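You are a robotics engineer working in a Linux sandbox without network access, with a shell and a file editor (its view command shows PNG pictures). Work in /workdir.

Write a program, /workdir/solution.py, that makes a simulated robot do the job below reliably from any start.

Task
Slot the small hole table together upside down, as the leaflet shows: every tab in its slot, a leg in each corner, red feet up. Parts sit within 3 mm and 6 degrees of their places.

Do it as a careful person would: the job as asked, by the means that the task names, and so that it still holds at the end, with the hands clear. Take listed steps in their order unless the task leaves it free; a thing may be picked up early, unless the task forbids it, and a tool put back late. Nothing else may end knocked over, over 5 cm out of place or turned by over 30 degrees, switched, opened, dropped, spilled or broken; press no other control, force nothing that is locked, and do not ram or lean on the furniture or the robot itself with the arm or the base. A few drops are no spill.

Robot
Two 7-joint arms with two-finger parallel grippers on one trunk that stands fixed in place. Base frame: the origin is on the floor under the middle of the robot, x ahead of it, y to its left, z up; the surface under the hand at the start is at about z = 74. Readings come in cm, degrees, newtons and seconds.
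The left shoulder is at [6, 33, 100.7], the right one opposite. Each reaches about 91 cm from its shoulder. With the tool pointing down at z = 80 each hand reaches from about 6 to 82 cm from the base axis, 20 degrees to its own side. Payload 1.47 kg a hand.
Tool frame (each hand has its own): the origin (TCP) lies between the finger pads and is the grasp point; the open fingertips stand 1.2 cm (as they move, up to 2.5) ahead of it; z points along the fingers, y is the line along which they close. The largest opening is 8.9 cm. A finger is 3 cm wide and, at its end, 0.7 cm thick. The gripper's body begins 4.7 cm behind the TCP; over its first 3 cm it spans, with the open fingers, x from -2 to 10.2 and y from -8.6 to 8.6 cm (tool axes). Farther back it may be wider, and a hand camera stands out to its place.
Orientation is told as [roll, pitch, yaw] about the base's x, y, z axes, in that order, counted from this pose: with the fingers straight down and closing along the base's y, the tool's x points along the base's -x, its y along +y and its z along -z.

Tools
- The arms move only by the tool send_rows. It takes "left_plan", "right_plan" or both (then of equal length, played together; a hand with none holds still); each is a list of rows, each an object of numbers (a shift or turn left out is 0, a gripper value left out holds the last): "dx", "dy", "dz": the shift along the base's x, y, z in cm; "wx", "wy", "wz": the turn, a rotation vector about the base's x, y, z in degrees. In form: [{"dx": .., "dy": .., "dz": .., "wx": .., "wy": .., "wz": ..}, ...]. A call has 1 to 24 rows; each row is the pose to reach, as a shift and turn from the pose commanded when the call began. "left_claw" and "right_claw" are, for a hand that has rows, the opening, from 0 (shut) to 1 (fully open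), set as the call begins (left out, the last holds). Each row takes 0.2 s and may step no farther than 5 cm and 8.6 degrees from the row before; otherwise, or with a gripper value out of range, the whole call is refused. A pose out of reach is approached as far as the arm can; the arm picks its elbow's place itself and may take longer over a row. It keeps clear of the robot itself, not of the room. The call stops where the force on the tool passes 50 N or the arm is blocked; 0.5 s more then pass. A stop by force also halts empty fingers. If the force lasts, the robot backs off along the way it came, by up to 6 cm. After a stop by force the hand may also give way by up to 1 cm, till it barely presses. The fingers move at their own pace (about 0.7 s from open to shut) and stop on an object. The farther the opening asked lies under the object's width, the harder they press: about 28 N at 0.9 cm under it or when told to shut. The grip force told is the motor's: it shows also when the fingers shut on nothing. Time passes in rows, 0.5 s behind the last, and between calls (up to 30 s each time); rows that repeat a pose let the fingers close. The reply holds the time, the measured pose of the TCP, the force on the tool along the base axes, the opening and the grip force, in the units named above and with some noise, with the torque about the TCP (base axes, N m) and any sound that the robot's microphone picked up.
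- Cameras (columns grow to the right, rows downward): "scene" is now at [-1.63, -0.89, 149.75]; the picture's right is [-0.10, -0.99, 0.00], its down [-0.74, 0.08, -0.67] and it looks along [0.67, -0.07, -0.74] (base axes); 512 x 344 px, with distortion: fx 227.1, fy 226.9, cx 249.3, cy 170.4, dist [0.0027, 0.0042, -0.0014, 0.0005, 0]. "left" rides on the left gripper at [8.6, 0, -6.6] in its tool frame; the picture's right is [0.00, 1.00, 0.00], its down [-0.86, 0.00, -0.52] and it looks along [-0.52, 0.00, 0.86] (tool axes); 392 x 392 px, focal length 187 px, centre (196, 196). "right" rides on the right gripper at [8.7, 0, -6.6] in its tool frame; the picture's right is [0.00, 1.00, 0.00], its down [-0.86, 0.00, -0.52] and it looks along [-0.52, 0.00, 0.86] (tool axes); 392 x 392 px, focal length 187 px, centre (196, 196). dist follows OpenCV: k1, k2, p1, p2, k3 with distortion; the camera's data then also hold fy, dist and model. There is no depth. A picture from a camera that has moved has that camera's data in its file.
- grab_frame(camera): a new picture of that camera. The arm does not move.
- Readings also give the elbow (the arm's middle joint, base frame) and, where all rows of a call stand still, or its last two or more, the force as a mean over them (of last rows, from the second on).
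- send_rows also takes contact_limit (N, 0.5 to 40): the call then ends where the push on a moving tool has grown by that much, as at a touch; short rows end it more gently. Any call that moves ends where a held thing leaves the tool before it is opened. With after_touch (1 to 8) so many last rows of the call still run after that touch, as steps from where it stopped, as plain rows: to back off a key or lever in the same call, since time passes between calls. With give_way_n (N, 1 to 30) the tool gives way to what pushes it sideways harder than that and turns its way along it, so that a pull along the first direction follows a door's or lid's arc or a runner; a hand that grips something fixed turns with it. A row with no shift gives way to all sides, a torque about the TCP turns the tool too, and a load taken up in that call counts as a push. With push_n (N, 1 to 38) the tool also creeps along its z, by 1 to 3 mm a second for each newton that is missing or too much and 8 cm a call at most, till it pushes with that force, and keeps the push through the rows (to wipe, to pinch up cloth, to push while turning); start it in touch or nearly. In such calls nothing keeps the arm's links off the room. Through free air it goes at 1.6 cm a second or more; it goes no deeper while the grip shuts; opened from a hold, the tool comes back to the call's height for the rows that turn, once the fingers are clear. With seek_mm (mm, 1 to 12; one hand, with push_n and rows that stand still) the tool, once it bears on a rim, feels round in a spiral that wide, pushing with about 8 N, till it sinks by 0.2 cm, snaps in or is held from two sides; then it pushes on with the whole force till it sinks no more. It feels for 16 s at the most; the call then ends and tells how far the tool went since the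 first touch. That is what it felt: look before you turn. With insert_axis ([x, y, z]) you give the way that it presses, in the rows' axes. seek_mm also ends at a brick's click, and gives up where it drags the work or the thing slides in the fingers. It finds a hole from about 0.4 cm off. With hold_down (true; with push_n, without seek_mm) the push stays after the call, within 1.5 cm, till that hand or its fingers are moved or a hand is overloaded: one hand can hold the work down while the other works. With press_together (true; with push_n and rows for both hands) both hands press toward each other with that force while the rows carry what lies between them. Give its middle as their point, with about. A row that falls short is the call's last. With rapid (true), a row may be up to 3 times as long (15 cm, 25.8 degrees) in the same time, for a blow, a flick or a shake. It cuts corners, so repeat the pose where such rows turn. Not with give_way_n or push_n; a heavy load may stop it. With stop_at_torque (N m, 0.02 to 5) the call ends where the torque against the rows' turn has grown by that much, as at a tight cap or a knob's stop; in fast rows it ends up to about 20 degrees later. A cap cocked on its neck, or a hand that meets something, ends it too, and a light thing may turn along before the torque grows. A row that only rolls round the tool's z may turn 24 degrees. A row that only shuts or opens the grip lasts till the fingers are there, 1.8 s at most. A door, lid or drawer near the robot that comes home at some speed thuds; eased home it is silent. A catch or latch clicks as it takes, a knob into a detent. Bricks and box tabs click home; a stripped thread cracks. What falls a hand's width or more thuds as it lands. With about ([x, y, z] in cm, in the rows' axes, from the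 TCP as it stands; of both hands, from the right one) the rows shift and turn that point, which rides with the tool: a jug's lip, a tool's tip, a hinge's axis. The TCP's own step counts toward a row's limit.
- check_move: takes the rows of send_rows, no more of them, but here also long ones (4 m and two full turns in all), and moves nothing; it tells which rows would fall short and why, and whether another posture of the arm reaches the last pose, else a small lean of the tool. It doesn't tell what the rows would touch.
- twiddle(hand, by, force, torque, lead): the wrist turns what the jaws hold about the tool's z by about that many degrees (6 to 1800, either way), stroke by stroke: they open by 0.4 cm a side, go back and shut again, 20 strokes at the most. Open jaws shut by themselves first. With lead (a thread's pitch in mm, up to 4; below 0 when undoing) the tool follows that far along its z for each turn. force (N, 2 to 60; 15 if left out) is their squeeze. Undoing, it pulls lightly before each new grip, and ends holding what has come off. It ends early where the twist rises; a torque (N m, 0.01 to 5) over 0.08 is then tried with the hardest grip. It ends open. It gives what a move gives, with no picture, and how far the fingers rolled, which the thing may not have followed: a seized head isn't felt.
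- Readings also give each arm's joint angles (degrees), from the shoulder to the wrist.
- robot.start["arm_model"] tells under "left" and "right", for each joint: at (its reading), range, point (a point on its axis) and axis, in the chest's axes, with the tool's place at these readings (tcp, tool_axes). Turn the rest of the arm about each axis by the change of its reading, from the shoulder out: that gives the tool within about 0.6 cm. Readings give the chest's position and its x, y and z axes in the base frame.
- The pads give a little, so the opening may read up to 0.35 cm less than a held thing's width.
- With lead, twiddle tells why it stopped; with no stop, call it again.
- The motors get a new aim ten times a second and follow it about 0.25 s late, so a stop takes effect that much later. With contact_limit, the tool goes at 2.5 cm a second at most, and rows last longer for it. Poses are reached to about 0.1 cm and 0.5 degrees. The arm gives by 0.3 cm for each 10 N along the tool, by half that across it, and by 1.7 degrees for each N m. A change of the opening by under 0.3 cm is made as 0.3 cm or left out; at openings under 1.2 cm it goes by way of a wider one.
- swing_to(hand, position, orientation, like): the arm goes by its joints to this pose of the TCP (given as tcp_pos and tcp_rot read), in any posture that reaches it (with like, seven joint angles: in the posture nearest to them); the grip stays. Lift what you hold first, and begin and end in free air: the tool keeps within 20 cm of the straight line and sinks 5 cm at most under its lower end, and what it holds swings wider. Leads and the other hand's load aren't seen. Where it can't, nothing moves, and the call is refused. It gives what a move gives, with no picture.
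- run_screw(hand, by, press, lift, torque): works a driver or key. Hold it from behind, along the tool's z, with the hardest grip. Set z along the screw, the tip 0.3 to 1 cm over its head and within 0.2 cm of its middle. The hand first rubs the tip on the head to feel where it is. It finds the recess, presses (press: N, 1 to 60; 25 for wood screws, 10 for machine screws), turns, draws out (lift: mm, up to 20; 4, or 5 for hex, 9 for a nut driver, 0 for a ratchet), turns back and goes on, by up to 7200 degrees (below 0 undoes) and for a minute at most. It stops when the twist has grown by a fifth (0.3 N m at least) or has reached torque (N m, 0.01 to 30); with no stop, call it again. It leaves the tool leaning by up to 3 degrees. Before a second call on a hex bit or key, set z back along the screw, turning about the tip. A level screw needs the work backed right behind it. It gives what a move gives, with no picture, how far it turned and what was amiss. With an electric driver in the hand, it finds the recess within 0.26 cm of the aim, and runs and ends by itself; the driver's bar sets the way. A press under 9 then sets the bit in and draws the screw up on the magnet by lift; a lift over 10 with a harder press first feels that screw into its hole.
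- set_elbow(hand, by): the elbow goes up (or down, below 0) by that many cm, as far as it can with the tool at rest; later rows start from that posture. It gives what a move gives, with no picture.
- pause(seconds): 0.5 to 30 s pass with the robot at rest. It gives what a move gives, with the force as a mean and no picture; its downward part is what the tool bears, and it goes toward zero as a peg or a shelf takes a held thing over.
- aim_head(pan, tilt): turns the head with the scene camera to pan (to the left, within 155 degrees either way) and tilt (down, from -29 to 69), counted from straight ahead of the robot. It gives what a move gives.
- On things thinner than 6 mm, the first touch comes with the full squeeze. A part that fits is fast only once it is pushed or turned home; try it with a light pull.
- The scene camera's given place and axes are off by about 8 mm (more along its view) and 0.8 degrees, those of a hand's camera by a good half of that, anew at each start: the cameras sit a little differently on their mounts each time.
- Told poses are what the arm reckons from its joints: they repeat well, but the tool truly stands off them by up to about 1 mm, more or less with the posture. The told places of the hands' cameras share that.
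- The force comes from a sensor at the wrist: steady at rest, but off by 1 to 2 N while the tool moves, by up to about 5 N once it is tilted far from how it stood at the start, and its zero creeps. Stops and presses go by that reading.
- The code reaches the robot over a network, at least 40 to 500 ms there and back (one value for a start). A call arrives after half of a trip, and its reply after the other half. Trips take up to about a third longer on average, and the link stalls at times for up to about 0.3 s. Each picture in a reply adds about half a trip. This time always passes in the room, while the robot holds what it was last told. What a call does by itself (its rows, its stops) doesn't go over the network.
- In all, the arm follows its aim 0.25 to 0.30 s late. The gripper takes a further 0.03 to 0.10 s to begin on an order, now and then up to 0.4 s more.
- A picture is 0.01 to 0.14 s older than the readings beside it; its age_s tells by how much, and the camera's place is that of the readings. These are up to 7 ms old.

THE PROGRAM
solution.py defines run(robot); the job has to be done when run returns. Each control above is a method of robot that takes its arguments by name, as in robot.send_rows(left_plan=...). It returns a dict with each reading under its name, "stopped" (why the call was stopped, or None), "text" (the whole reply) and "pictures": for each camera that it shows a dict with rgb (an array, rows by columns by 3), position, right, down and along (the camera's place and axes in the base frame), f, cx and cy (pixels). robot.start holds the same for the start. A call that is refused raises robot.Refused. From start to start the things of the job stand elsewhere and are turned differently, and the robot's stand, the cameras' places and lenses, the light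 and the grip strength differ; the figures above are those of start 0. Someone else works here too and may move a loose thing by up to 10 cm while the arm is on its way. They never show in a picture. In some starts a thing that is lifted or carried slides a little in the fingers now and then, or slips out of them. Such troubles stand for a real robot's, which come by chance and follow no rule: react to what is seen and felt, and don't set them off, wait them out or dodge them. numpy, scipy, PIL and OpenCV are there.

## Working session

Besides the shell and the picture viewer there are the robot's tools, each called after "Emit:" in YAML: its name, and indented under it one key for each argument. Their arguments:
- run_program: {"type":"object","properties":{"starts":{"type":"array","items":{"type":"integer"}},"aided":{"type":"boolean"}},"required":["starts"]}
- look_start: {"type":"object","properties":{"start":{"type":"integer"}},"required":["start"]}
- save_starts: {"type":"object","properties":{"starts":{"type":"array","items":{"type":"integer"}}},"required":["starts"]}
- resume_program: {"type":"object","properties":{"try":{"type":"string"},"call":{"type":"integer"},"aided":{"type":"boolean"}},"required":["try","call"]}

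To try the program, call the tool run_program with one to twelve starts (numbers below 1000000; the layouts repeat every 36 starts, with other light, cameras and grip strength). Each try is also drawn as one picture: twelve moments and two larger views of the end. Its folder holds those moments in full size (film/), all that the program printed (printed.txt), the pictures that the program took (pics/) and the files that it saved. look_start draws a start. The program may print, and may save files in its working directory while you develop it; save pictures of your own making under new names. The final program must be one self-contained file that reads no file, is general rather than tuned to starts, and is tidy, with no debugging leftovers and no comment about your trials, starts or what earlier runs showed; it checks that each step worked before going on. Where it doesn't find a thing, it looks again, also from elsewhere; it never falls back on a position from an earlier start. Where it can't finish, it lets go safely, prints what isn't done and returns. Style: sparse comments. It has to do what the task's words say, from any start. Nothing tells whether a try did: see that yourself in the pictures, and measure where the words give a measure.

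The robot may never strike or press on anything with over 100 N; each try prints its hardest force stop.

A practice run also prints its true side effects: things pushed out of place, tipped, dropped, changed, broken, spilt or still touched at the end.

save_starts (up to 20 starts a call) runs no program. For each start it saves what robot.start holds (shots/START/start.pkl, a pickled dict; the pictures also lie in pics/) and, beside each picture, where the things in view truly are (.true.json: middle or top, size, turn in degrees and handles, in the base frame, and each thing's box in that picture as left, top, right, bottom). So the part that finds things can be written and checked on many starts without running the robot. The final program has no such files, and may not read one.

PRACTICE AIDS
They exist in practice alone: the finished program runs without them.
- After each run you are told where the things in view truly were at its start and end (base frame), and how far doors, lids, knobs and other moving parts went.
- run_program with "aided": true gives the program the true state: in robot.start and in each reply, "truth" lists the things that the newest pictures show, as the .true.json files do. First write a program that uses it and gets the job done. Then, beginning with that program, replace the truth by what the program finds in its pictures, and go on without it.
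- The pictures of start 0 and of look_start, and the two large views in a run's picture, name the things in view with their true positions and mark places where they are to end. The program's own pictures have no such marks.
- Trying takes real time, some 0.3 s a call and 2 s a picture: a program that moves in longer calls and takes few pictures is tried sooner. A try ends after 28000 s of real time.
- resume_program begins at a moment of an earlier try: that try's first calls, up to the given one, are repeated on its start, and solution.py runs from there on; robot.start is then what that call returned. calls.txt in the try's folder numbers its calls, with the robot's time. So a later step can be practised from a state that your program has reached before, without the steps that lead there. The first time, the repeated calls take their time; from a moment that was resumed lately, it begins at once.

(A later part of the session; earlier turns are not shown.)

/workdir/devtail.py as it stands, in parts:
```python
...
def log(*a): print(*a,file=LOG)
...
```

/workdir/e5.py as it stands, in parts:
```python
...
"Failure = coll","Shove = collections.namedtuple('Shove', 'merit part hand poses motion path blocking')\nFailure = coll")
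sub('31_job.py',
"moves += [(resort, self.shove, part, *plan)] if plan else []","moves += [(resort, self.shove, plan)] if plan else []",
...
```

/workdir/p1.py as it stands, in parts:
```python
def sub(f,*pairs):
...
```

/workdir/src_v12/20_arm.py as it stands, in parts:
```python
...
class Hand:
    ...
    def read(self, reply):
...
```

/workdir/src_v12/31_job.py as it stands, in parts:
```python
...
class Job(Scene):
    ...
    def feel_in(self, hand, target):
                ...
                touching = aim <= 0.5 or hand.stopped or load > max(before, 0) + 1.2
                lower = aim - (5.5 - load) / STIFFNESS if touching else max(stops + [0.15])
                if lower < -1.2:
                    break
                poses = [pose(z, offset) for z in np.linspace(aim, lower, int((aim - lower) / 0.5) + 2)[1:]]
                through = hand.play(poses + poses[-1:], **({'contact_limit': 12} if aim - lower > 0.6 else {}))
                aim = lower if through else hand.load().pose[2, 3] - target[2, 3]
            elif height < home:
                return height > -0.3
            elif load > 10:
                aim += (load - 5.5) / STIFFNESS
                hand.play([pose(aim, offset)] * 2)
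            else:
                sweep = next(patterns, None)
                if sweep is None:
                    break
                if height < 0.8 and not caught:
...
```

Emit:
run_program:
  starts: [3037,3039,3045]

```text
start 3037: the program ran to its end; ended at 937 s after 543 calls; force stops 0; side effects: none; picture: runs/058_start3037/film.png
truly, at the start (base frame, cm): slotted hole plate middle [63.6, 5.4, 74.3], turned 96.0 degrees; long rib middle [62.0, 32.6, 76.9], turned 0.0 degrees; long apron middle [62.0, 29.2, 76.9], turned 0.0 degrees; long rib middle [62.0, 25.8, 76.9], turned 0.0 degrees; long apron middle [62.0, 22.4, 76.9], turned 0.0 degrees; cross rib middle [62.0, -13.4, 76.9], turned 0.0 degrees; short apron middle [62.0, -16.8, 76.9], turned 0.0 degrees; cross rib middle [62.0, -20.2, 76.9], turned 0.0 degrees; short apron middle [62.0, -23.6, 76.9], turned 0.0 degrees; square tube leg middle [76.8, -30.0, 79.5], turned -6.0 degrees; square tube leg middle [46.4, -28.1, 79.5], turned 6.0 degrees; square tube leg middle [45.0, 13.8, 79.5], turned -105.0 degrees; square tube leg middle [46.0, -7.0, 79.5], turned 121.0 degrees
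truly, at the end (base frame, cm): slotted hole plate middle [63.6, 5.4, 74.3], turned 96.0 degrees; long rib middle [58.6, 4.9, 76.6], turned -84.0 degrees; long apron middle [73.0, 6.5, 76.6], turned -84.0 degrees; long rib middle [68.5, 6.0, 76.6], turned -84.0 degrees; long apron middle [54.1, 4.4, 76.6], turned -84.0 degrees; cross rib middle [64.4, -2.1, 76.6], turned 6.0 degrees; short apron middle [62.2, 17.4, 76.6], turned 6.0 degrees; cross rib middle [62.8, 12.9, 76.6], turned 6.0 degrees; short apron middle [64.9, -6.5, 76.6], turned 6.0 degrees; square tube leg middle [71.9, -3.5, 80.1], turned 6.0 degrees; square tube leg middle [55.2, 14.3, 80.1], turned 96.0 degrees; square tube leg middle [57.5, -5.1, 80.1], turned -83.0 degrees; square tube leg middle [69.7, 15.9, 80.1], turned 96.0 degrees; blue hose middle [48.5, 54.6, 74.5]; knurled nut middle [52.6, -53.0, 74.8], turned -90.0 degrees; knurled nut middle [52.6, -60.0, 74.8], turned -90.0 degrees
Setback: a leg slipped out of the fingers
The table is assembled.

start 3039: the program ran to its end; ended at 698 s after 499 calls; force stops 0; side effects: none; picture: runs/058_start3039/film.png
truly, at the start (base frame, cm): slotted hole plate middle [58.8, 16.7, 74.3], turned -94.0 degrees; long rib middle [57.0, 42.6, 76.9], turned 0.0 degrees; long apron middle [57.0, 39.2, 76.9], turned 0.0 degrees; long rib middle [57.0, 35.8, 76.9], turned 0.0 degrees; long apron middle [57.0, 32.4, 76.9], turned 0.0 degrees; cross rib middle [57.0, -3.4, 76.9], turned 0.0 degrees; short apron middle [57.0, -6.8, 76.9], turned 0.0 degrees; cross rib middle [57.0, -10.2, 76.9], turned 0.0 degrees; short apron middle [57.0, -13.6, 76.9], turned 0.0 degrees; square tube leg middle [41.6, 6.6, 79.5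], turned -33.0 degrees; square tube leg middle [39.6, -5.0, 79.5], turned -32.0 degrees; square tube leg middle [39.4, 29.8, 79.5], turned 174.0 degrees; square tube leg middle [43.2, 15.4, 79.5], turned -37.0 degrees; blue plug middle [54.7, 59.3, 74.8], turned -90.0 degrees
truly, at the end (base frame, cm): slotted hole plate middle [58.8, 16.7, 74.3], turned -94.0 degrees; long rib middle [53.8, 17.0, 76.6], turned -94.0 degrees; long apron middle [49.3, 17.3, 76.6], turned -94.0 degrees; long rib middle [63.7, 16.3, 76.6], turned -94.0 degrees; long apron middle [68.3, 16.0, 76.6], turned -94.0 degrees; cross rib middle [58.3, 9.2, 76.6], turned -4.0 degrees; short apron middle [57.9, 4.6, 76.6], turned -4.0 degrees; cross rib middle [59.2, 24.1, 76.6], turned -4.0 degrees; short apron middle [59.5, 28.7, 76.6], turned -4.0 degrees; square tube leg middle [50.9, 7.4, 80.1], turned -4.0 degrees; square tube leg middle [65.4, 6.5, 80.1], turned -4.0 degrees; square tube leg middle [66.6, 26.0, 80.1], turned 176.0 degrees; square tube leg middle [52.1, 26.9, 80.1], turned -94.0 degrees; knurled nut middle [47.6, -50.0, 74.8], turned -90.0 degrees; knurled nut middle [47.6, -43.0, 74.8], turned -90.0 degrees; branch saddle middle [54.6, -50.0, 75.5], turned -90.0 degrees
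The table is assembled.

start 3045: the program ran to its end; ended at 789 s after 502 calls; force stops 0; side effects: none; picture: runs/058_start3045/film.png
truly, at the start (base frame, cm): slotted hole plate middle [64.1, 12.9, 74.3], turned -99.0 degrees; long rib middle [62.0, 42.6, 76.9], turned 0.0 degrees; long apron middle [62.0, 39.2, 76.9], turned 0.0 degrees; long rib middle [62.0, 35.8, 76.9], turned 0.0 degrees; long apron middle [62.0, 32.4, 76.9], turned 0.0 degrees; cross rib middle [62.0, -3.4, 76.9], turned 0.0 degrees; short apron middle [62.0, -6.8, 76.9], turned 0.0 degrees; cross rib middle [62.0, -10.2, 76.9], turned 0.0 degrees; short apron middle [62.0, -13.6, 76.9], turned 0.0 degrees; square tube leg middle [50.0, -21.3, 79.5], turned 57.0 degrees; square tube leg middle [76.9, -18.6, 79.5], turned -64.0 degrees; square tube leg middle [42.1, 23.1, 79.5], turned -150.0 degrees; square tube leg middle [47.3, 10.8, 79.5], turned -147.0 degrees; knurled nut middle [52.6, -43.0, 74.8], turned -90.0 degrees; pipe flange middle [60.4, -42.0, 74.9], turned -90.0 degrees; blue plug middle [59.7, 59.3, 74.8], turned -90.0 degrees
truly, at the end (base frame, cm): slotted hole plate middle [64.1, 12.9, 74.3], turned -99.0 degrees; long rib middle [59.1, 13.7, 76.6], turned -99.0 degrees; long apron middle [73.5, 11.4, 76.6], turned -99.0 degrees; long rib middle [69.0, 12.1, 76.6], turned -99.0 degrees; long apron middle [54.6, 14.4, 76.6], turned -99.0 degrees; cross rib middle [62.9, 5.5, 76.6], turned -9.0 degrees; short apron middle [62.2, 1.0, 76.6], turned -9.0 degrees; cross rib middle [65.3, 20.3, 76.6], turned -9.0 degrees; short apron middle [66.0, 24.8, 76.6], turned -9.0 degrees; square tube leg middle [58.4, 23.8, 80.1], turned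 -9.0 degrees; square tube leg middle [55.3, 4.4, 80.1], turned -100.0 degrees; square tube leg middle [72.8, 21.4, 80.1], turned 171.0 degrees; square tube leg middle [69.6, 2.1, 80.1], turned -99.0 degrees; knurled nut middle [52.6, -50.0, 74.8], turned -90.0 degrees; knurled nut middle [52.6, -43.0, 74.8], turned -90.0 degrees; blue hose middle [48.5, 64.6, 74.5]
The table is assembled.
```

```bash
cd /workdir && cp final_057.py solution.py; awk '/^take leg/{p=1} p' runs/058_start3037/log.txt | grep -vE "check|review|seen|plate" | cut -c1-190 | head -90
```

```text
take leg right [ 46.5  -28.2   85.    95.87  -0.     0.  ] grasp [ 0.   0.  -1.4  0.  15.   0. ] merit 0.0
   gripped 0.3 [ 46.41 -28.33  83.61  93.    15.2    0.1 ] F [-0.2  0.   0.5] T [ 0.03 -0.02  0.  ] w 4.0 
   gripped 0.3 [ 46.41 -28.33  83.61  93.    15.2    0.1 ] F [-0.2  0.   0.5] T [ 0.03 -0.02  0.  ] w 4.0 
   grip [ 0.24  0.13  0.06 -0.17  0.87  0.1 ] 0.46 33
   miss [ 0.3   0.02  0.11 -0.37  0.39  0.59]
   down [  56.4    13.24   88.64 -173.8    14.7     0.5 ] F [ 0.6 -0.3 -1.4] T [0.05 0.05 0.  ] w 4.0 stopped in row 15 (right hand): the force on the tool changed by as much as was asked; t
   SAG -0.02
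   grip [ 0.02 -0.   -0.39  0.03 -0.33 -0.06] 0.68 44
   miss [-0.01 -0.02 -0.37  0.19 -0.44  0.04]
   grip [-0.01 -0.01  0.04  0.03 -0.17 -0.04] 0.58 37
   miss [-0.03 -0.03  0.06  0.21 -0.1   0.1 ]
      [-0.03 -0.02  5.16  0.21 -0.1   0.1 ] F [-0.06  0.41  0.3 ] aim 5.2 
      [-0.02  0.01  4.77  0.21 -0.1   0.1 ] F [-0.18  0.22 -0.1 ] aim 4.75 
      [ 0.01 -0.01  4.26  0.24 -0.1  -0.38] F [-0.35  0.44  0.3 ] aim 4.25 
      [ 0.03 -0.01  0.12  0.24 -0.1  -0.38] F [-0.01 -0.1  -0.1 ] aim 0.15 
      [ 0.03 -0.   -0.17  0.24 -0.1  -0.38] F [-0.38  0.24 -0.1 ] aim -0.12 
      [ 0.   -0.02 -0.32  0.24 -0.1  -0.38] F [0.15 0.49 1.4 ] aim -0.38 
      [ 0.   -0.04 -0.32  0.19 -0.   -0.19] F [0.98 0.7  5.  ] aim -0.58 
   RETRY
   grip [-0.06 -0.02 -0.01 -0.07  0.39 -0.05] 0.48 31
   miss [-0.06 -0.07 -0.01  0.11  0.19  0.05]
   down [  56.67   13.42   88.85 -173.4    14.6     0.2 ] F [ 0.2 -0.4 -1.4] T [ 0.04  0.09 -0.01] w 4.0 stopped in row 16 (right hand): the force on the tool changed by as much as was asked
   SAG -0.15
   grip [-0.03  0.02 -0.06 -0.27 -0.04 -0.04] 0.65 44
   miss [-0.01  0.02 -0.06 -0.18  0.15  0.01]
      [-0.01  0.01  5.26 -0.18  0.15  0.01] F [0.13 0.29 0.  ] aim 5.2 
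      [ 0.05 -0.    4.74 -0.18  0.15  0.01] F [-0.38  0.24  0.  ] aim 4.75 
      [ 0.03  0.    4.18 -0.18  0.15  0.01] F [-0.67  0.28 -0.2 ] aim 4.25 
      [ 0.07  0.01  0.14 -0.18  0.15  0.01] F [-0.49  0.15 -0.1 ] aim 0.15 
      [ 0.11 -0.03 -0.06 -0.18  0.25  0.  ] F [-0.55  0.46  2.8 ] aim -0.12 
      [ 0.09 -0.03 -0.06 -0.18  0.05  0.01] F [-0.34  1.45  5.9 ] aim -0.25 
   FITTED leg
   CHECK leg True 0.77 0
== call 410
take leg right [ 76.7  -30.11  85.   173.53  -0.     0.  ] grasp [ 0.   0.  -1.4  0.  15.   0. ] merit 0.0
   gripped 0.0 [ 76.8  -30.14  83.54 174.5   15.    -0.2 ] F [-0.2 -0.3  0.4] T [0.02 0.05 0.  ] w 4.0 
   gripped 0.0 [ 76.8  -30.14  83.54 174.5   15.    -0.2 ] F [-0.2 -0.3  0.4] T [0.02 0.05 0.  ] w 4.0 
TROUBLE a leg slipped out of the fingers
   FOUND ('leg', array([ 76.92, -30.18,  84.77, -96.54,  -0.03,  -0.44]), 0.69, 0.48)
== call 432
take leg left [ 46.12  -7.17  84.98 121.03  -0.     0.  ] grasp [ 0.   0.  -1.4  0.  15.   0. ] merit 0.0
   gripped 0.2 [ 46.15  -6.99  83.59 121.2   14.9    0.  ] F [ 1.3 -0.7  0. ] T [ 0.05  0.13 -0.03] w 4.0 
   gripped 0.2 [ 46.15  -6.99  83.59 121.2   14.9    0.  ] F [ 1.3 -0.7  0. ] T [ 0.05  0.13 -0.03] w 4.0 
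   grip [ 0.11 -0.1  -0.07 -0.11  0.2   0.11] 0.71 51
   miss [-0.24  0.02  0.04 -0.18  0.    0.21]
   down [68.89 14.58 88.68 96.3  14.7   0.  ] F [ 0.9  0.  -1.8] T [ 0.02  0.08 -0.01] w 4.0 stopped in row 15 (left hand): the force on the tool changed by as much as was asked; the command
   SAG -0.1
   grip [-0.04 -0.   -0.09 -0.05 -0.03  0.05] 0.82 55
   miss [ 0.01  0.01 -0.05 -0.22  0.07  0.26]
      [-0.03  0.04  5.27 -0.22  0.07  0.26] F [0.02 0.2  0.  ] aim 5.2 
      [-0.05 -0.    4.79 -0.22 -0.03  0.26] F [-0.17  0.32  0.4 ] aim 4.75 
      [-0.04  0.1   4.27 -0.22 -0.03  0.26] F [-0.09  0.11  0.6 ] aim 4.25 
      [-0.02  0.05  0.2  -0.22  0.07  0.26] F [-0.28  0.23  0.2 ] aim 0.15 
      [-0.05  0.07 -0.04 -0.22  0.07  0.26] F [-0.18  0.22  0.1 ] aim -0.1 
      [-0.08 -0.   -0.09 -0.27  0.07  0.07] F [-0.18  1.13  5.2 ] aim -0.36 
   FITTED leg
   CHECK leg True 0.7 0
== call 464
take leg left [45.11 13.8  84.97 75.66 -0.    0.  ] grasp [ 0.   0.  -1.4  0.  15.   0. ] merit 0.0
   gripped -0.6 [45.13 13.93 83.53 74.6  14.9   0.3 ] F [ 0.6 -0.3  0.3] T [0.07 0.02 0.01] w 4.0 
   gripped -0.6 [45.13 13.93 83.53 74.6  14.9   0.3 ] F [ 0.6 -0.3  0.3] T [0.07 0.02 0.01] w 4.0 
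   grip [ 0.01 -0.08 -0.05  0.04  0.2  -0.25] 0.86 62
   miss [-0.04 -0.06 -0.05  0.18  0.1   0.13]
   down [58.5  -3.82 88.63 96.6  14.9   0.3 ] F [ 0.8 -0.5 -1.9] T [ 0.02  0.08 -0.01] w 4.0 stopped in row 15 (left hand): the force on the tool changed by as much as was asked; the command
   SAG -0.08
   grip [-0.03  0.   -0.09 -0.05 -0.15 -0.18] 0.9 65
   miss [ 0.04  0.02 -0.01 -0.3  -0.06 -0.05]
      [ 0.04  0.01  5.19  0.2  -0.06 -0.05] F [0.21 0.08 0.  ] aim 5.2 
      [-0.01 -0.01  4.77  0.2  -0.06 -0.05] F [0.12 0.19 0.  ] aim 4.75 
      [-0.04 -0.01  4.25  0.2  -0.06 -0.05] F [0.21 0.08 0.  ] aim 4.25 
      [-0.03 -0.05  0.17  0.2  -0.06 -0.05] F [-0.01 -0.1  -0.1 ] aim 0.15 
      [-0.05 -0.05 -0.09  0.2  -0.06 -0.05] F [-0.29  0.13  0.  ] aim -0.12 
      [-0.06 -0.06 -0.09  0.2   0.04 -0.05] F [1.07 1.49 5.1 ] aim -0.38 
   FITTED leg
   CHECK leg True 0.62 0
== call 495
take leg right [ 76.92 -30.18  84.77 173.46  -0.44   0.03] grasp [ 0.   0.  -1.4  0.  15.   0. ] merit -0.2
   gripped -0.2 [ 76.95 -30.13  83.31 174.3   14.7   -0.2 ] F [ 0.2 -0.4  1.3] T [0.06 0.18 0.01] w 4.0 
   gripped -0.2 [ 76.95 -30.13  83.31 174.3   14.7   -0.2 ] F [ 0.2 -0.4  1.3] T [0.06 0.18 0.01] w 4.0 
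   grip [ 0.13  0.12  0.1  -0.16  0.76 -0.01] 0.68 49
   miss [-0.01 -0.15  0.08 -0.04  0.84 -0.11]
   down [  70.93   -2.54   88.96 -173.6    15.2    -0.1 ] F [ 0.6 -0.7 -0.8] T [0.08 0.1  0.01] w 4.0 stopped in row 12 (right hand): the force on the tool changed by as much as was asked; t
   SAG 0.42
   grip [ 0.09 -0.02  0.    0.21  1.5  -0.05] 0.65 42
   miss [ 0.12 -0.01 -0.01  0.22  1.33 -0.26]
      [-0.05 -0.01  5.2   0.25 -0.07  0.03] F [ 0.31  0.07 -0.2 ] aim 5.2 
      [-0.08  0.01  4.76  0.25 -0.17  0.03] F [ 0.22  0.18 -0.1 ] aim 4.75 
      [-0.07 -0.02  4.24  0.25 -0.27  0.03] F [0.43 0.25 0.  ] aim 4.25 
      [-0.06  0.01  0.16  0.25 -0.17  0.03] F [ 0.42  0.16 -0.3 ] aim 0.15 
      [-0.07 -0.01 -0.07  0.25 -0.17  0.03] F [0.32 0.17 0.7 ] aim -0.13 
```

```bash
cd /workdir && python3 - <<'E'
import glob,re,numpy as np,collections
R=collections.defaultdict(list)
for f in sorted(glob.glob('runs/05[248]_*/log.txt')+glob.glob('runs/04[567]_*/log.txt')):
    L=open(f).read().split('\n'); kind=None
    for i,l in enumerate(L):
        if l.startswith('take'): kind=' '.join(l.split('[')[0].split()[1:-1])
        if 'FITTED' in l or 'RETRY' in l:
            m=re.findall(r'\[([^\]]*)\]',L[i-1])
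            if len(m)>=2:
                h=float(m[0].replace(',',' ').split()[2]); R[kind,'FITTED' in l].append(h)
                if 'RETRY' in l: print(f[5:18],kind,L[i-1][:130])
for k,v in sorted(R.items()): print(k,len(v),np.round(np.percentile(v,[0,2,10,50,90,100]),2))
E
```

```text
045_start2025 long rib       [-0.02 -0.23  0.53  0.27  0.05 -0.18] F [3.49 0.93 6.6 ] aim 0.09 
046_start2033 leg       [-0.33 -0.07  2.97 -0.02  0.07 -0.12] F [-0.   0.1  0.1] aim 2.97 stopped in row 5 (left hand): 
047_start2040 long rib       [ 0.04 -0.01  0.77  0.44  0.02  0.09] F [3.06 0.38 7.1 ] aim 0.6 
047_start2046 long apron       [-0.12 -0.01  0.28  0.09  0.41 -0.27] F [ 4.39 -2.92  7.9 ] aim 0.09 
047_start2047 leg       [-0.25 -0.04  0.46  0.02 -0.23  0.06] F [2.18 0.12 7.4 ] aim 0.15 
052_start2052 leg       [-0.02 -0.04 -0.32  0.18  0.1  -0.11] F [ 1.01 -0.13  4.6 ] aim -0.56 
052_start2056 cross rib       [ 0.01 -0.04  0.26  0.04 -0.49  0.27] F [6.48 1.84 7.2 ] aim 0.14 
052_start2056 leg       [-0.13 -0.01  0.29 -0.28 -0.51  0.06] F [ 2.28 -1.5   3.4 ] aim 0.15 
058_start3037 leg       [ 0.   -0.04 -0.32  0.19 -0.   -0.19] F [0.98 0.7  5.  ] aim -0.58 
('cross rib', False) 1 [0.26 0.26 0.26 0.26 0.26 0.26]
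('cross rib', True) 124 [-0.1  -0.06 -0.03 -0.01  0.01  0.03]
('leg', False) 5 [-0.32 -0.32 -0.32  0.29  1.97  2.97]
('leg', True) 240 [-0.25 -0.14 -0.09 -0.04  0.    0.15]
('long apron', False) 1 [0.28 0.28 0.28 0.28 0.28 0.28]
('long apron', True) 124 [-0.06 -0.05 -0.04 -0.01  0.02  0.04]
('long rib', False) 2 [0.53 0.53 0.55 0.65 0.75 0.77]
('long rib', True) 124 [-0.11 -0.05 -0.03  0.    0.02  0.04]
('short apron', True) 123 [-0.09 -0.06 -0.04 -0.02  0.01  0.03]
```

```bash
cd /workdir && python3 - <<'E'
from p1 import sub
sub('31_job.py','return height > -0.3',"return height > (-0.9 if kind == 'leg' else -0.3)")
E
python3 final.py solution.py && cp solution.py final_059.py && rm -rf src_v13 && cp -r src src_v13 && diff final_057.py solution.py
```

```text
lines 2180 once: ['run']
attrs never read: set()
undefined: set()
1896c1896
<                 return height > -0.3
---
>                 return height > (-0.9 if kind == 'leg' else -0.3)
```

Emit:
run_program:
  starts: [3047,3048,3049,3050,3051,3052,3053,3054,3055,3056,3057,3058]

```text
start 3047: the program ran to its end; ended at 950 s after 651 calls; force stops 0; side effects: none; picture: runs/059_start3047/film.png
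truly, at the start (base frame, cm): slotted hole plate middle [61.8, 11.1, 74.3], turned 8.0 degrees; long rib middle [62.0, 42.6, 76.9], turned 0.0 degrees; long apron middle [62.0, 39.2, 76.9], turned 0.0 degrees; long rib middle [62.0, 35.8, 76.9], turned 0.0 degrees; long apron middle [62.0, 32.4, 76.9], turned 0.0 degrees; cross rib middle [62.0, -3.4, 76.9], turned 0.0 degrees; short apron middle [62.0, -6.8, 76.9], turned 0.0 degrees; cross rib middle [62.0, -10.2, 76.9], turned 0.0 degrees; short apron middle [62.0, -13.6, 76.9], turned 0.0 degrees; square tube leg middle [50.8, -17.9, 79.5], turned 109.0 degrees; square tube leg middle [59.0, -22.6, 79.5], turned -18.0 degrees; square tube leg middle [43.0, -0.5, 79.5], turned -131.0 degrees; square tube leg middle [43.7, 27.5, 79.5], turned -17.0 degrees; knurled nut middle [52.6, -43.0, 74.8], turned -90.0 degrees; pipe flange middle [60.4, -42.0, 74.9], turned -90.0 degrees; stop peg middle [68.6, -42.5, 77.5], turned -90.0 degrees
truly, at the end (base frame, cm): slotted hole plate middle [61.7, 11.1, 74.3], turned 8.0 degrees; long rib middle [62.4, 6.2, 76.6], turned 8.0 degrees; long apron middle [63.1, 1.7, 76.6], turned 8.0 degrees; long rib middle [61.0, 16.1, 76.6], turned 8.0 degrees; long apron middle [60.4, 20.5, 76.6], turned 8.0 degrees; cross rib middle [69.2, 12.2, 76.6], turned -82.0 degrees; short apron middle [73.6, 12.8, 76.6], turned -82.0 degrees; cross rib middle [54.3, 10.1, 76.6], turned -82.0 degrees; short apron middle [49.8, 9.4, 76.6], turned -82.0 degrees; square tube leg middle [72.4, 5.2, 80.1], turned -171.0 degrees; square tube leg middle [53.1, 2.6, 80.1], turned 8.0 degrees; square tube leg middle [70.4, 19.7, 80.1], turned -81.0 degrees; square tube leg middle [51.0, 16.9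, 80.1], turned 8.0 degrees; knurled nut middle [52.6, -50.0, 74.8], turned -90.0 degrees; knurled nut middle [52.6, -43.0, 74.8], turned -90.0 degrees; blue hose middle [48.5, 64.5, 74.5]
Setback: a long apron slipped out of the fingers
Setback: a long apron slipped out of the fingers
The table is assembled.

start 3048: the program ran to its end; ended at 782 s after 501 calls; force stops 0; side effects: none; picture: runs/059_start3048/film.png
truly, at the start (base frame, cm): slotted hole plate middle [62.9, 5.5, 74.3], turned -84.0 degrees; long rib middle [62.0, 32.6, 76.9], turned 0.0 degrees; long apron middle [62.0, 29.2, 76.9], turned 0.0 degrees; long rib middle [62.0, 25.8, 76.9], turned 0.0 degrees; long apron middle [62.0, 22.4, 76.9], turned 0.0 degrees; cross rib middle [62.0, -13.4, 76.9], turned 0.0 degrees; short apron middle [62.0, -16.8, 76.9], turned 0.0 degrees; cross rib middle [62.0, -20.2, 76.9], turned 0.0 degrees; short apron middle [62.0, -23.6, 76.9], turned 0.0 degrees; square tube leg middle [47.8, -26.8, 79.5], turned 74.0 degrees; square tube leg middle [69.1, -29.8, 79.5], turned 134.0 degrees; square tube leg middle [41.5, -12.8, 79.5], turned 107.0 degrees; square tube leg middle [44.9, -1.4, 79.5], turned -13.0 degrees; blue hose middle [48.5, 54.6, 74.5]; yellow plug middle [59.4, 66.3, 75.0], turned -90.0 degrees; blue plug middle [59.7, 59.7, 74.8], turned -90.0 degrees
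truly, at the end (base frame, cm): slotted hole plate middle [62.9, 5.5, 74.3], turned -84.0 degrees; long rib middle [58.0, 5.0, 76.6], turned -84.0 degrees; long apron middle [53.5, 4.5, 76.6], turned -84.0 degrees; long rib middle [67.9, 6.1, 76.6], turned -84.0 degrees; long apron middle [72.4, 6.6, 76.6], turned -84.0 degrees; cross rib middle [62.1, 13.0, 76.6], turned 6.0 degrees; short apron middle [61.7, 17.5, 76.6], turned 6.0 degrees; cross rib middle [63.7, -1.9, 76.6], turned 6.0 degrees; short apron middle [64.2, -6.4, 76.6], turned 6.0 degrees; square tube leg middle [54.6, 14.6, 80.1], turned 96.0 degrees; square tube leg middle [71.2, -3.4, 80.1], turned -174.0 degrees; square tube leg middle [69.1, 16.0, 80.1], turned 96.0 degrees; square tube leg middle [56.7, -4.9, 80.1], turned 6.0 degrees; blue hose middle [48.5, 54.6, 74.5]; knurled nut middle [52.6, -53.0, 74.8], turned -90.0 degrees; knurled nut middle [52.6, -60.0, 74.8], turned -90.0 degrees
The table is assembled.

start 3049: the program ran to its end; ended at 998 s after 659 calls; force stops 0; side effects: none; picture: runs/059_start3049/film.png
truly, at the start (base frame, cm): slotted hole plate middle [67.0, 2.0, 74.3], turned -174.0 degrees; long rib middle [67.0, 27.6, 76.9], turned 0.0 degrees; long apron middle [67.0, 24.2, 76.9], turned 0.0 degrees; long rib middle [67.0, 20.8, 76.9], turned 0.0 degrees; long apron middle [67.0, 17.4, 76.9], turned 0.0 degrees; cross rib middle [67.0, -18.4, 76.9], turned 0.0 degrees; short apron middle [67.0, -21.8, 76.9], turned 0.0 degrees; cross rib middle [67.0, -25.2, 76.9], turned 0.0 degrees; short apron middle [67.0, -28.6, 76.9], turned 0.0 degrees; square tube leg middle [51.5, -28.0, 79.5], turned -156.0 degrees; square tube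 leg middle [79.8, -34.4, 79.5], turned -178.0 degrees; square tube leg middle [45.7, 14.2, 79.5], turned 150.0 degrees; square tube leg middle [71.1, -35.2, 79.5], turned 19.0 degrees; knurled nut middle [57.6, -58.0, 74.8], turned -90.0 degrees; pipe flange middle [65.4, -57.0, 74.9], turned -90.0 degrees
truly, at the end (base frame, cm): slotted hole plate middle [58.2, -2.0, 74.3], turned -169.0 degrees; long rib middle [57.3, 2.9, 76.6], turned 11.0 degrees; long apron middle [59.9, -11.4, 76.6], turned 10.0 degrees; long rib middle [59.1, -7.0, 76.6], turned 11.0 degrees; long apron middle [56.5, 7.3, 76.6], turned 11.0 degrees; cross rib middle [50.8, -3.4, 76.6], turned 101.0 degrees; short apron middle [46.3, -4.3, 76.6], turned 101.0 degrees; cross rib middle [65.5, -0.7, 76.6], turned 101.0 degrees; short apron middle [70.0, 0.1, 76.6], turned 101.0 degrees; square tube leg middle [69.1, -7.4, 80.1], turned -80.0 degrees; square tube leg middle [47.2, 3.3, 80.1], turned -170.0 degrees; square tube leg middle [66.4, 6.9, 80.1], turned -169.0 degrees; square tube leg middle [49.8, -11.0, 80.1], turned -170.0 degrees; blue hose middle [53.5, 49.6, 74.5]; knurled nut middle [57.6, -58.0, 74.8], turned -90.0 degrees
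Setback: a long apron slipped out of the fingers
Setback: a leg slipped out of the fingers
Setback: a leg slipped out of the fingers
The table is assembled.

start 3050: the program ran to its end; ended at 811 s after 543 calls; force stops 0; side effects: none; picture: runs/059_start3050/film.png
truly, at the start (base frame, cm): slotted hole plate middle [67.3, 6.2, 74.3], turned -85.0 degrees; long rib middle [67.0, 32.6, 76.9], turned 0.0 degrees; long apron middle [67.0, 29.2, 76.9], turned 0.0 degrees; long rib middle [67.0, 25.8, 76.9], turned 0.0 degrees; long apron middle [67.0, 22.4, 76.9], turned 0.0 degrees; cross rib middle [67.0, -13.4, 76.9], turned 0.0 degrees; short apron middle [67.0, -16.8, 76.9], turned 0.0 degrees; cross rib middle [67.0, -20.2, 76.9], turned 0.0 degrees; short apron middle [67.0, -23.6, 76.9], turned 0.0 degrees; square tube leg middle [51.7, -9.8, 79.5], turned 164.0 degrees; square tube leg middle [59.5, -31.8, 79.5], turned -22.0 degrees; square tube leg middle [49.2, 6.5, 79.5], turned -49.0 degrees; square tube leg middle [49.6, -20.7, 79.5], turned -59.0 degrees
truly, at the end (base frame, cm): slotted hole plate middle [66.9, 6.0, 74.3], turned -86.0 degrees; long rib middle [61.9, 5.6, 76.6], turned -86.0 degrees; long apron middle [76.4, 6.7, 76.6], turned -86.0 degrees; long rib middle [71.9, 6.4, 76.6], turned -86.0 degrees; long apron middle [57.3, 5.3, 76.6], turned -86.0 degrees; cross rib middle [66.4, 13.5, 76.6], turned 4.0 degrees; short apron middle [67.7, -6.0, 76.6], turned 4.0 degrees; cross rib middle [67.4, -1.5, 76.6], turned 4.0 degrees; short apron middle [66.1, 18.0, 76.6], turned 4.0 degrees; square tube leg middle [73.4, 16.2, 80.1], turned -86.0 degrees; square tube leg middle [74.8, -3.3, 80.1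], turned 4.0 degrees; square tube leg middle [60.3, -4.3, 80.1], turned -86.0 degrees; square tube leg middle [58.9, 15.3, 80.1], turned -86.0 degrees; blue hose middle [53.5, 54.6, 74.5]; knurled nut middle [57.6, -53.0, 74.8], turned -90.0 degrees; knurled nut middle [57.6, -60.0, 74.8], turned -90.0 degrees
The table is assembled.

start 3051: the program ran to its end; ended at 722 s after 513 calls; force stops 0; side effects: none; picture: runs/059_start3051/film.png
truly, at the start (base frame, cm): slotted hole plate middle [58.7, 8.5, 74.3], turned -85.0 degrees; long rib middle [57.0, 37.6, 76.9], turned 0.0 degrees; long apron middle [57.0, 34.2, 76.9], turned 0.0 degrees; long rib middle [57.0, 30.8, 76.9], turned 0.0 degrees; long apron middle [57.0, 27.4, 76.9], turned 0.0 degrees; cross rib middle [57.0, -8.4, 76.9], turned 0.0 degrees; short apron middle [57.0, -11.8, 76.9], turned 0.0 degrees; cross rib middle [57.0, -15.2, 76.9], turned 0.0 degrees; short apron middle [57.0, -18.6, 76.9], turned 0.0 degrees; square tube leg middle [43.1, -5.9, 79.5], turned 100.0 degrees; square tube leg middle [80.3, -24.0, 79.5], turned -13.0 degrees; square tube leg middle [42.8, 16.8, 79.5], turned -145.0 degrees; square tube leg middle [56.4, -24.2, 79.5], turned 124.0 degrees; knurled nut middle [47.6, -48.0, 74.8], turned -90.0 degrees; pipe flange middle [55.4, -47.0, 74.9], turned -90.0 degrees; stop peg middle [63.6, -47.5, 77.5], turned -90.0 degrees
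truly, at the end (base frame, cm): slotted hole plate middle [58.7, 8.5, 74.3], turned -85.0 degrees; long rib middle [53.8, 8.2, 76.6], turned -85.0 degrees; long apron middle [49.3, 7.8, 76.6], turned -85.0 degrees; long rib middle [63.7, 9.0, 76.6], turned -86.0 degrees; long apron middle [68.2, 9.3, 76.6], turned -85.0 degrees; cross rib middle [58.2, 16.0, 76.6], turned 5.0 degrees; short apron middle [59.7, -3.4, 76.6], turned 4.0 degrees; cross rib middle [59.4, 1.1, 76.6], turned 5.0 degrees; short apron middle [57.8, 20.5, 76.6], turned 5.0 degrees; square tube leg middle [65.2, 18.9, 80.1], turned 95.0 degrees; square tube leg middle [52.3, -1.8, 80.1], turned 5.0 degrees; square tube leg middle [50.7, 17.7, 80.1], turned -175.0 degrees; square tube leg middle [66.7, -0.6, 80.1], turned -175.0 degrees; knurled nut middle [47.6, -48.0, 74.8], turned -90.0 degrees; knurled nut middle [47.6, -55.0, 74.8], turned -90.0 degrees; blue hose middle [43.5, 59.5, 74.5]
The table is assembled.

start 3052: the program ran to its end; ended at 885 s after 522 calls; force stops 0; side effects: none; picture: runs/059_start3052/film.png
truly, at the start (base frame, cm): slotted hole plate middle [65.8, 7.2, 74.3], turned -94.0 degrees; long rib middle [67.0, 37.6, 76.9], turned 0.0 degrees; long apron middle [67.0, 34.2, 76.9], turned 0.0 degrees; long rib middle [67.0, 30.8, 76.9], turned 0.0 degrees; long apron middle [67.0, 27.4, 76.9], turned 0.0 degrees; cross rib middle [67.0, -8.4, 76.9], turned 0.0 degrees; short apron middle [67.0, -11.8, 76.9], turned 0.0 degrees; cross rib middle [67.0, -15.2, 76.9], turned 0.0 degrees; short apron middle [67.0, -18.6, 76.9], turned 0.0 degrees; square tube leg middle [53.2, -10.8, 79.5], turned -94.0 degrees; square tube leg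 middle [67.9, -26.9, 79.5], turned -171.0 degrees; square tube leg middle [49.0, 16.2, 79.5], turned -95.0 degrees; square tube leg middle [52.6, -18.8, 79.5], turned -1.0 degrees; blue hose middle [53.5, 59.6, 74.5]; blue plug middle [64.7, 64.7, 74.8], turned -90.0 degrees; blue plug middle [64.7, 54.3, 74.8], turned -90.0 degrees
truly, at the end (base frame, cm): slotted hole plate middle [65.8, 7.2, 74.3], turned -94.0 degrees; long rib middle [60.8, 7.6, 76.6], turned -94.0 degrees; long apron middle [56.3, 7.9, 76.6], turned 86.0 degrees; long rib middle [70.8, 6.9, 76.6], turned -94.0 degrees; long apron middle [75.3, 6.5, 76.6], turned -94.0 degrees; cross rib middle [66.4, 14.7, 76.6], turned -4.0 degrees; short apron middle [66.7, 19.2, 76.6], turned -4.0 degrees; cross rib middle [65.3, -0.3, 76.6], turned -4.0 degrees; short apron middle [64.9, -4.8, 76.6], turned -4.0 degrees; square tube leg middle [59.3, 17.6, 80.1], turned -94.0 degrees; square tube leg middle [72.3, -3.1, 80.1], turned -94.0 degrees; square tube leg middle [73.8, 16.5, 80.1], turned -4.0 degrees; square tube leg middle [57.8, -2.0, 80.1], turned -5.0 degrees; knurled nut middle [57.6, -48.0, 74.8], turned -90.0 degrees; blue hose middle [53.5, 59.6, 74.5]; knurled nut middle [57.6, -55.0, 74.8], turned -90.0 degrees
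The table is assembled.

start 3053: the program ran to its end; ended at 719 s after 517 calls; force stops 0; side effects: none; picture: runs/059_start3053/film.png
truly, at the start (base frame, cm): slotted hole plate middle [61.8, 11.8, 74.3], turned -9.0 degrees; long rib middle [62.0, 37.6, 76.9], turned 0.0 degrees; long apron middle [62.0, 34.2, 76.9], turned 0.0 degrees; long rib middle [62.0, 30.8, 76.9], turned 0.0 degrees; long apron middle [62.0, 27.4, 76.9], turned 0.0 degrees; cross rib middle [62.0, -8.4, 76.9], turned 0.0 degrees; short apron middle [62.0, -11.8, 76.9], turned 0.0 degrees; cross rib middle [62.0, -15.2, 76.9], turned 0.0 degrees; short apron middle [62.0, -18.6, 76.9], turned 0.0 degrees; square tube leg middle [51.0, -27.3, 79.5], turned -109.0 degrees; square tube leg middle [77.3, -25.7, 79.5], turned -68.0 degrees; square tube leg middle [42.8, 15.3, 79.5], turned -138.0 degrees; square tube leg middle [40.2, -3.7, 79.5], turned 148.0 degrees; knurled nut middle [52.6, -48.0, 74.8], turned -90.0 degrees; pipe flange middle [60.4, -47.0, 74.9], turned -90.0 degrees
truly, at the end (base frame, cm): slotted hole plate middle [61.8, 11.8, 74.3], turned -9.0 degrees; long rib middle [61.0, 6.8, 76.6], turned -9.0 degrees; long apron middle [60.3, 2.4, 76.6], turned -9.0 degrees; long rib middle [62.5, 16.7, 76.6], turned -9.0 degrees; long apron middle [63.2, 21.2, 76.6], turned -9.0 degrees; cross rib middle [69.2, 10.6, 76.6], turned -99.0 degrees; short apron middle [73.7, 10.0, 76.6], turned -99.0 degrees; cross rib middle [54.4, 12.9, 76.6], turned -99.0 degrees; short apron middle [49.9, 13.6, 76.6], turned 81.0 degrees; square tube leg middle [53.3, 20.4, 80.1], turned -9.0 degrees; square tube leg middle [51.0, 6.1, 80.1],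 turned -99.0 degrees; square tube leg middle [72.5, 17.5, 80.1], turned -99.0 degrees; square tube leg middle [70.3, 3.1, 80.1], turned -99.0 degrees; knurled nut middle [52.6, -48.0, 74.8], turned -90.0 degrees; knurled nut middle [52.6, -55.0, 74.8], turned -90.0 degrees; blue hose middle [48.5, 59.6, 74.5]
The table is assembled.

start 3054: the program ran to its end; ended at 910 s after 542 calls; force stops 0; side effects: none; picture: runs/059_start3054/film.png
truly, at the start (base frame, cm): slotted hole plate middle [57.9, 9.0, 74.3], turned 0.0 degrees; long rib middle [57.0, 37.6, 76.9], turned 0.0 degrees; long apron middle [57.0, 34.2, 76.9], turned 0.0 degrees; long rib middle [57.0, 30.8, 76.9], turned 0.0 degrees; long apron middle [57.0, 27.4, 76.9], turned 0.0 degrees; cross rib middle [57.0, -8.4, 76.9], turned 0.0 degrees; short apron middle [57.0, -11.8, 76.9], turned 0.0 degrees; cross rib middle [57.0, -15.2, 76.9], turned 0.0 degrees; short apron middle [57.0, -18.6, 76.9], turned 0.0 degrees; square tube leg middle [40.0, -11.1, 79.5], turned -61.0 degrees; square tube leg middle [62.3, -24.2, 79.5], turned -86.0 degrees; square tube leg middle [39.3, -3.0, 79.5], turned -120.0 degrees; square tube leg middle [38.8, 11.7, 79.5], turned -87.0 degrees
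truly, at the end (base frame, cm): slotted hole plate middle [57.8, 8.9, 74.3], turned 0.0 degrees; long rib middle [57.7, 13.9, 76.6], turned 0.0 degrees; long apron middle [57.8, -0.6, 76.6], turned 0.0 degrees; long rib middle [57.8, 3.9, 76.6], turned 0.0 degrees; long apron middle [57.7, 18.4, 76.6], turned 0.0 degrees; cross rib middle [65.3, 8.9, 76.6], turned -90.0 degrees; short apron middle [45.7, 8.8, 76.6], turned -90.0 degrees; cross rib middle [50.3, 8.9, 76.6], turned -90.0 degrees; short apron middle [69.8, 8.9, 76.6], turned -90.0 degrees; square tube leg middle [67.5, 16.1, 80.1], turned -90.0 degrees; square tube leg middle [47.9, 16.2, 80.1], turned 0.0 degrees; square tube leg middle [67.5, 1.6, 80.1], turned 0.0 degrees; square tube leg middle [48.0, 1.6, 80.1], turned -90.0 degrees; knurled nut middle [47.6, -48.0, 74.8], turned -90.0 degrees; knurled nut middle [47.6, -55.0, 74.8], turned -90.0 degrees; blue hose middle [43.5, 59.5, 74.5]
The table is assembled.

start 3055: the program ran to its end; ended at 1023 s after 671 calls; force stops 0; side effects: none; picture: runs/059_start3055/film.png
truly, at the start (base frame, cm): slotted hole plate middle [70.2, 5.7, 74.3], turned -88.0 degrees; long rib middle [72.0, 32.6, 76.9], turned 0.0 degrees; long apron middle [72.0, 29.2, 76.9], turned 0.0 degrees; long rib middle [72.0, 25.8, 76.9], turned 0.0 degrees; long apron middle [72.0, 22.4, 76.9], turned 0.0 degrees; cross rib middle [72.0, -13.4, 76.9], turned 0.0 degrees; short apron middle [72.0, -16.8, 76.9], turned 0.0 degrees; cross rib middle [72.0, -20.2, 76.9], turned 0.0 degrees; short apron middle [72.0, -23.6, 76.9], turned 0.0 degrees; square tube leg middle [70.6, -30.0, 79.5], turned -92.0 degrees; square tube leg middle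 [93.3, -24.5, 79.5], turned -70.0 degrees; square tube leg middle [53.0, 23.3, 79.5], turned 61.0 degrees; square tube leg middle [52.7, 7.6, 79.5], turned -89.0 degrees; blue hose middle [58.5, 54.6, 74.5]; yellow plug middle [69.4, 66.3, 75.0], turned -90.0 degrees; blue plug middle [69.7, 59.7, 74.8], turned -90.0 degrees
truly, at the end (base frame, cm): slotted hole plate middle [60.5, 6.1, 74.3], turned -87.0 degrees; long rib middle [55.5, 5.8, 76.6], turned -87.0 degrees; long apron middle [70.0, 6.7, 76.6], turned -87.0 degrees; long rib middle [65.5, 6.4, 76.6], turned -87.0 degrees; long apron middle [51.0, 5.6, 76.6], turned -87.0 degrees; cross rib middle [60.1, 13.6, 76.6], turned 4.0 degrees; short apron middle [59.8, 18.1, 76.6], turned 3.0 degrees; cross rib middle [60.9, -1.4, 76.6], turned 3.0 degrees; short apron middle [61.2, -5.9, 76.6], turned 3.0 degrees; square tube leg middle [68.2, -3.2, 80.1], turned 3.0 degrees; square tube leg middle [52.7, 15.4, 80.1], turned -87.0 degrees; square tube leg middle [67.3, 16.3, 80.1], turned -87.0 degrees; square tube leg middle [53.8, -4.0, 80.1], turned -87.0 degrees; blue hose middle [58.5, 54.6, 74.5]; knurled nut middle [62.6, -53.0, 74.8], turned -90.0 degrees
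Setback: a leg slipped out of the fingers
Setback: a leg slipped out of the fingers
The table is assembled.

start 3056: the program ran to its end; ended at 1295 s after 701 calls; force stops 0; side effects: none; picture: runs/059_start3056/film.png
truly, at the start (base frame, cm): slotted hole plate middle [67.1, -6.3, 74.3], turned 80.0 degrees; long rib middle [67.0, 22.6, 76.9], turned 0.0 degrees; long apron middle [67.0, 19.2, 76.9], turned 0.0 degrees; long rib middle [67.0, 15.8, 76.9], turned 0.0 degrees; long apron middle [67.0, 12.4, 76.9], turned 0.0 degrees; cross rib middle [67.0, -23.4, 76.9], turned 0.0 degrees; short apron middle [67.0, -26.8, 76.9], turned 0.0 degrees; cross rib middle [67.0, -30.2, 76.9], turned 0.0 degrees; short apron middle [67.0, -33.6, 76.9], turned 0.0 degrees; square tube leg middle [81.1, -35.2, 79.5], turned 4.0 degrees; square tube leg middle [49.8, -35.6, 79.5], turned 120.0 degrees; square tube leg middle [54.0, -27.1, 79.5], turned -2.0 degrees; square tube leg middle [49.1, 3.7, 79.5], turned 170.0 degrees; yellow plug middle [64.4, 56.3, 75.0], turned -90.0 degrees; blue hose middle [53.5, 44.6, 74.5]; blue plug middle [64.7, 49.7, 74.8], turned -90.0 degrees
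truly, at the end (base frame, cm): slotted hole plate middle [64.6, -5.8, 74.3], turned 80.0 degrees; long rib middle [59.7, -4.9, 76.6], turned -100.0 degrees; long apron middle [55.3, -4.1, 76.6], turned -100.0 degrees; long rib middle [69.5, -6.7, 76.6], turned 80.0 degrees; long apron middle [74.0, -7.4, 76.6], turned 80.0 degrees; cross rib middle [65.9, 1.6, 76.6], turned -10.0 degrees; short apron middle [62.5, -17.6, 76.6], turned -10.0 degrees; cross rib middle [63.3, -13.1, 76.6], turned -10.0 degrees; short apron middle [66.8, 6.1, 76.6], turned -10.0 degrees; square tube leg middle [73.5, 2.6, 80.1], turned 80.0 degrees; square tube leg middle [55.7, -14.2, 80.1], turned 170.0 degrees; square tube leg middle [70.1, -16.7, 80.1], turned 80.0 degrees; square tube leg middle [59.2, 5.2, 80.1], turned 170.0 degrees; blue hose middle [53.5, 44.6, 74.5]; knurled nut middle [57.6, -63.0, 74.8], turned -90.0 degrees
Setback: the leg touched nothing
Setback: a leg slipped out of the fingers
The table is assembled.

start 3057: the program ran to its end; ended at 1069 s after 692 calls; force stops 0; side effects: none; picture: runs/059_start3057/film.png
truly, at the start (base frame, cm): slotted hole plate middle [72.3, -7.3, 74.3], turned -80.0 degrees; long rib middle [72.0, 22.6, 76.9], turned 0.0 degrees; long apron middle [72.0, 19.2, 76.9], turned 0.0 degrees; long rib middle [72.0, 15.8, 76.9], turned 0.0 degrees; long apron middle [72.0, 12.4, 76.9], turned 0.0 degrees; cross rib middle [72.0, -23.4, 76.9], turned 0.0 degrees; short apron middle [72.0, -26.8, 76.9], turned 0.0 degrees; cross rib middle [72.0, -30.2, 76.9], turned 0.0 degrees; short apron middle [72.0, -33.6, 76.9], turned 0.0 degrees; square tube leg middle [66.0, -40.6, 79.5], turned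 -18.0 degrees; square tube leg middle [91.2, -34.8, 79.5], turned -127.0 degrees; square tube leg middle [54.6, -29.1, 79.5], turned -37.0 degrees; square tube leg middle [52.9, 2.5, 79.5], turned 55.0 degrees; blue hose middle [58.5, 44.6, 74.5]; yellow plug middle [69.4, 56.3, 75.0], turned -90.0 degrees; blue plug middle [69.7, 49.7, 74.8], turned -90.0 degrees
truly, at the end (base frame, cm): slotted hole plate middle [60.7, -5.1, 74.3], turned -79.0 degrees; long rib middle [55.8, -6.1, 76.6], turned -79.0 degrees; long apron middle [51.3, -7.0, 76.6], turned -79.0 degrees; long rib middle [65.6, -4.2, 76.6], turned -79.0 degrees; long apron middle [70.0, -3.4, 76.6], turned -79.0 degrees; cross rib middle [59.3, 2.2, 76.6], turned 11.0 degrees; short apron middle [62.9, -17.0, 76.6], turned 11.0 degrees; cross rib middle [62.0, -12.5, 76.6], turned 11.0 degrees; short apron middle [58.4, 6.7, 76.6], turned 11.0 degrees; square tube leg middle [69.6, -13.3, 80.1], turned 100.0 degrees; square tube leg middle [66.0, 5.9, 80.1], turned -169.0 degrees; square tube leg middle [51.6, 3.1, 80.1], turned 10.0 degrees; square tube leg middle [55.3, -16.1, 80.1], turned 101.0 degrees; blue hose middle [58.5, 44.6, 74.5]
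Setback: the leg did not go into its seat
Setback: the leg was no longer there
The table is assembled.

start 3058: the program ran to its end; ended at 1104 s after 636 calls; force stops 0; side effects: none; picture: runs/059_start3058/film.png
truly, at the start (base frame, cm): slotted hole plate middle [65.9, 5.7, 74.3], turned -101.0 degrees; long rib middle [67.0, 32.6, 76.9], turned 0.0 degrees; long apron middle [67.0, 29.2, 76.9], turned 0.0 degrees; long rib middle [67.0, 25.8, 76.9], turned 0.0 degrees; long apron middle [67.0, 22.4, 76.9], turned 0.0 degrees; cross rib middle [67.0, -13.4, 76.9], turned 0.0 degrees; short apron middle [67.0, -16.8, 76.9], turned 0.0 degrees; cross rib middle [67.0, -20.2, 76.9], turned 0.0 degrees; short apron middle [67.0, -23.6, 76.9], turned 0.0 degrees; square tube leg middle [51.6, -23.1, 79.5], turned 109.0 degrees; square tube leg middle [78.6, -29.7, 79.5], turned 20.0 degrees; square tube leg middle [49.2, -16.0, 79.5], turned 74.0 degrees; square tube leg middle [48.7, -3.0, 79.5], turned -77.0 degrees
truly, at the end (base frame, cm): slotted hole plate middle [58.4, 3.4, 74.3], turned -99.0 degrees; long rib middle [53.4, 4.2, 76.6], turned -99.0 degrees; long apron middle [49.0, 4.9, 76.6], turned -99.0 degrees; long rib middle [63.3, 2.6, 76.6], turned -99.0 degrees; long apron middle [67.7, 1.8, 76.6], turned -99.0 degrees; cross rib middle [57.2, -4.0, 76.6], turned -10.0 degrees; short apron middle [56.4, -8.5, 76.6], turned -9.0 degrees; cross rib middle [59.6, 10.8, 76.6], turned -9.0 degrees; short apron middle [60.3, 15.2, 76.6], turned -9.0 degrees; square tube leg middle [52.8, 14.2, 80.1], turned 81.0 degrees; square tube leg middle [49.7, -5.2, 80.1], turned -9.0 degrees; square tube leg middle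 [63.9, -7.5, 80.1], turned 81.0 degrees; square tube leg middle [67.1, 11.8, 80.1], turned -99.0 degrees; blue hose middle [53.5, 54.6, 74.5]; knurled nut middle [57.6, -53.0, 74.8], turned -90.0 degrees; knurled nut middle [57.6, -60.0, 74.8], turned -90.0 degrees
The table is assembled.
```

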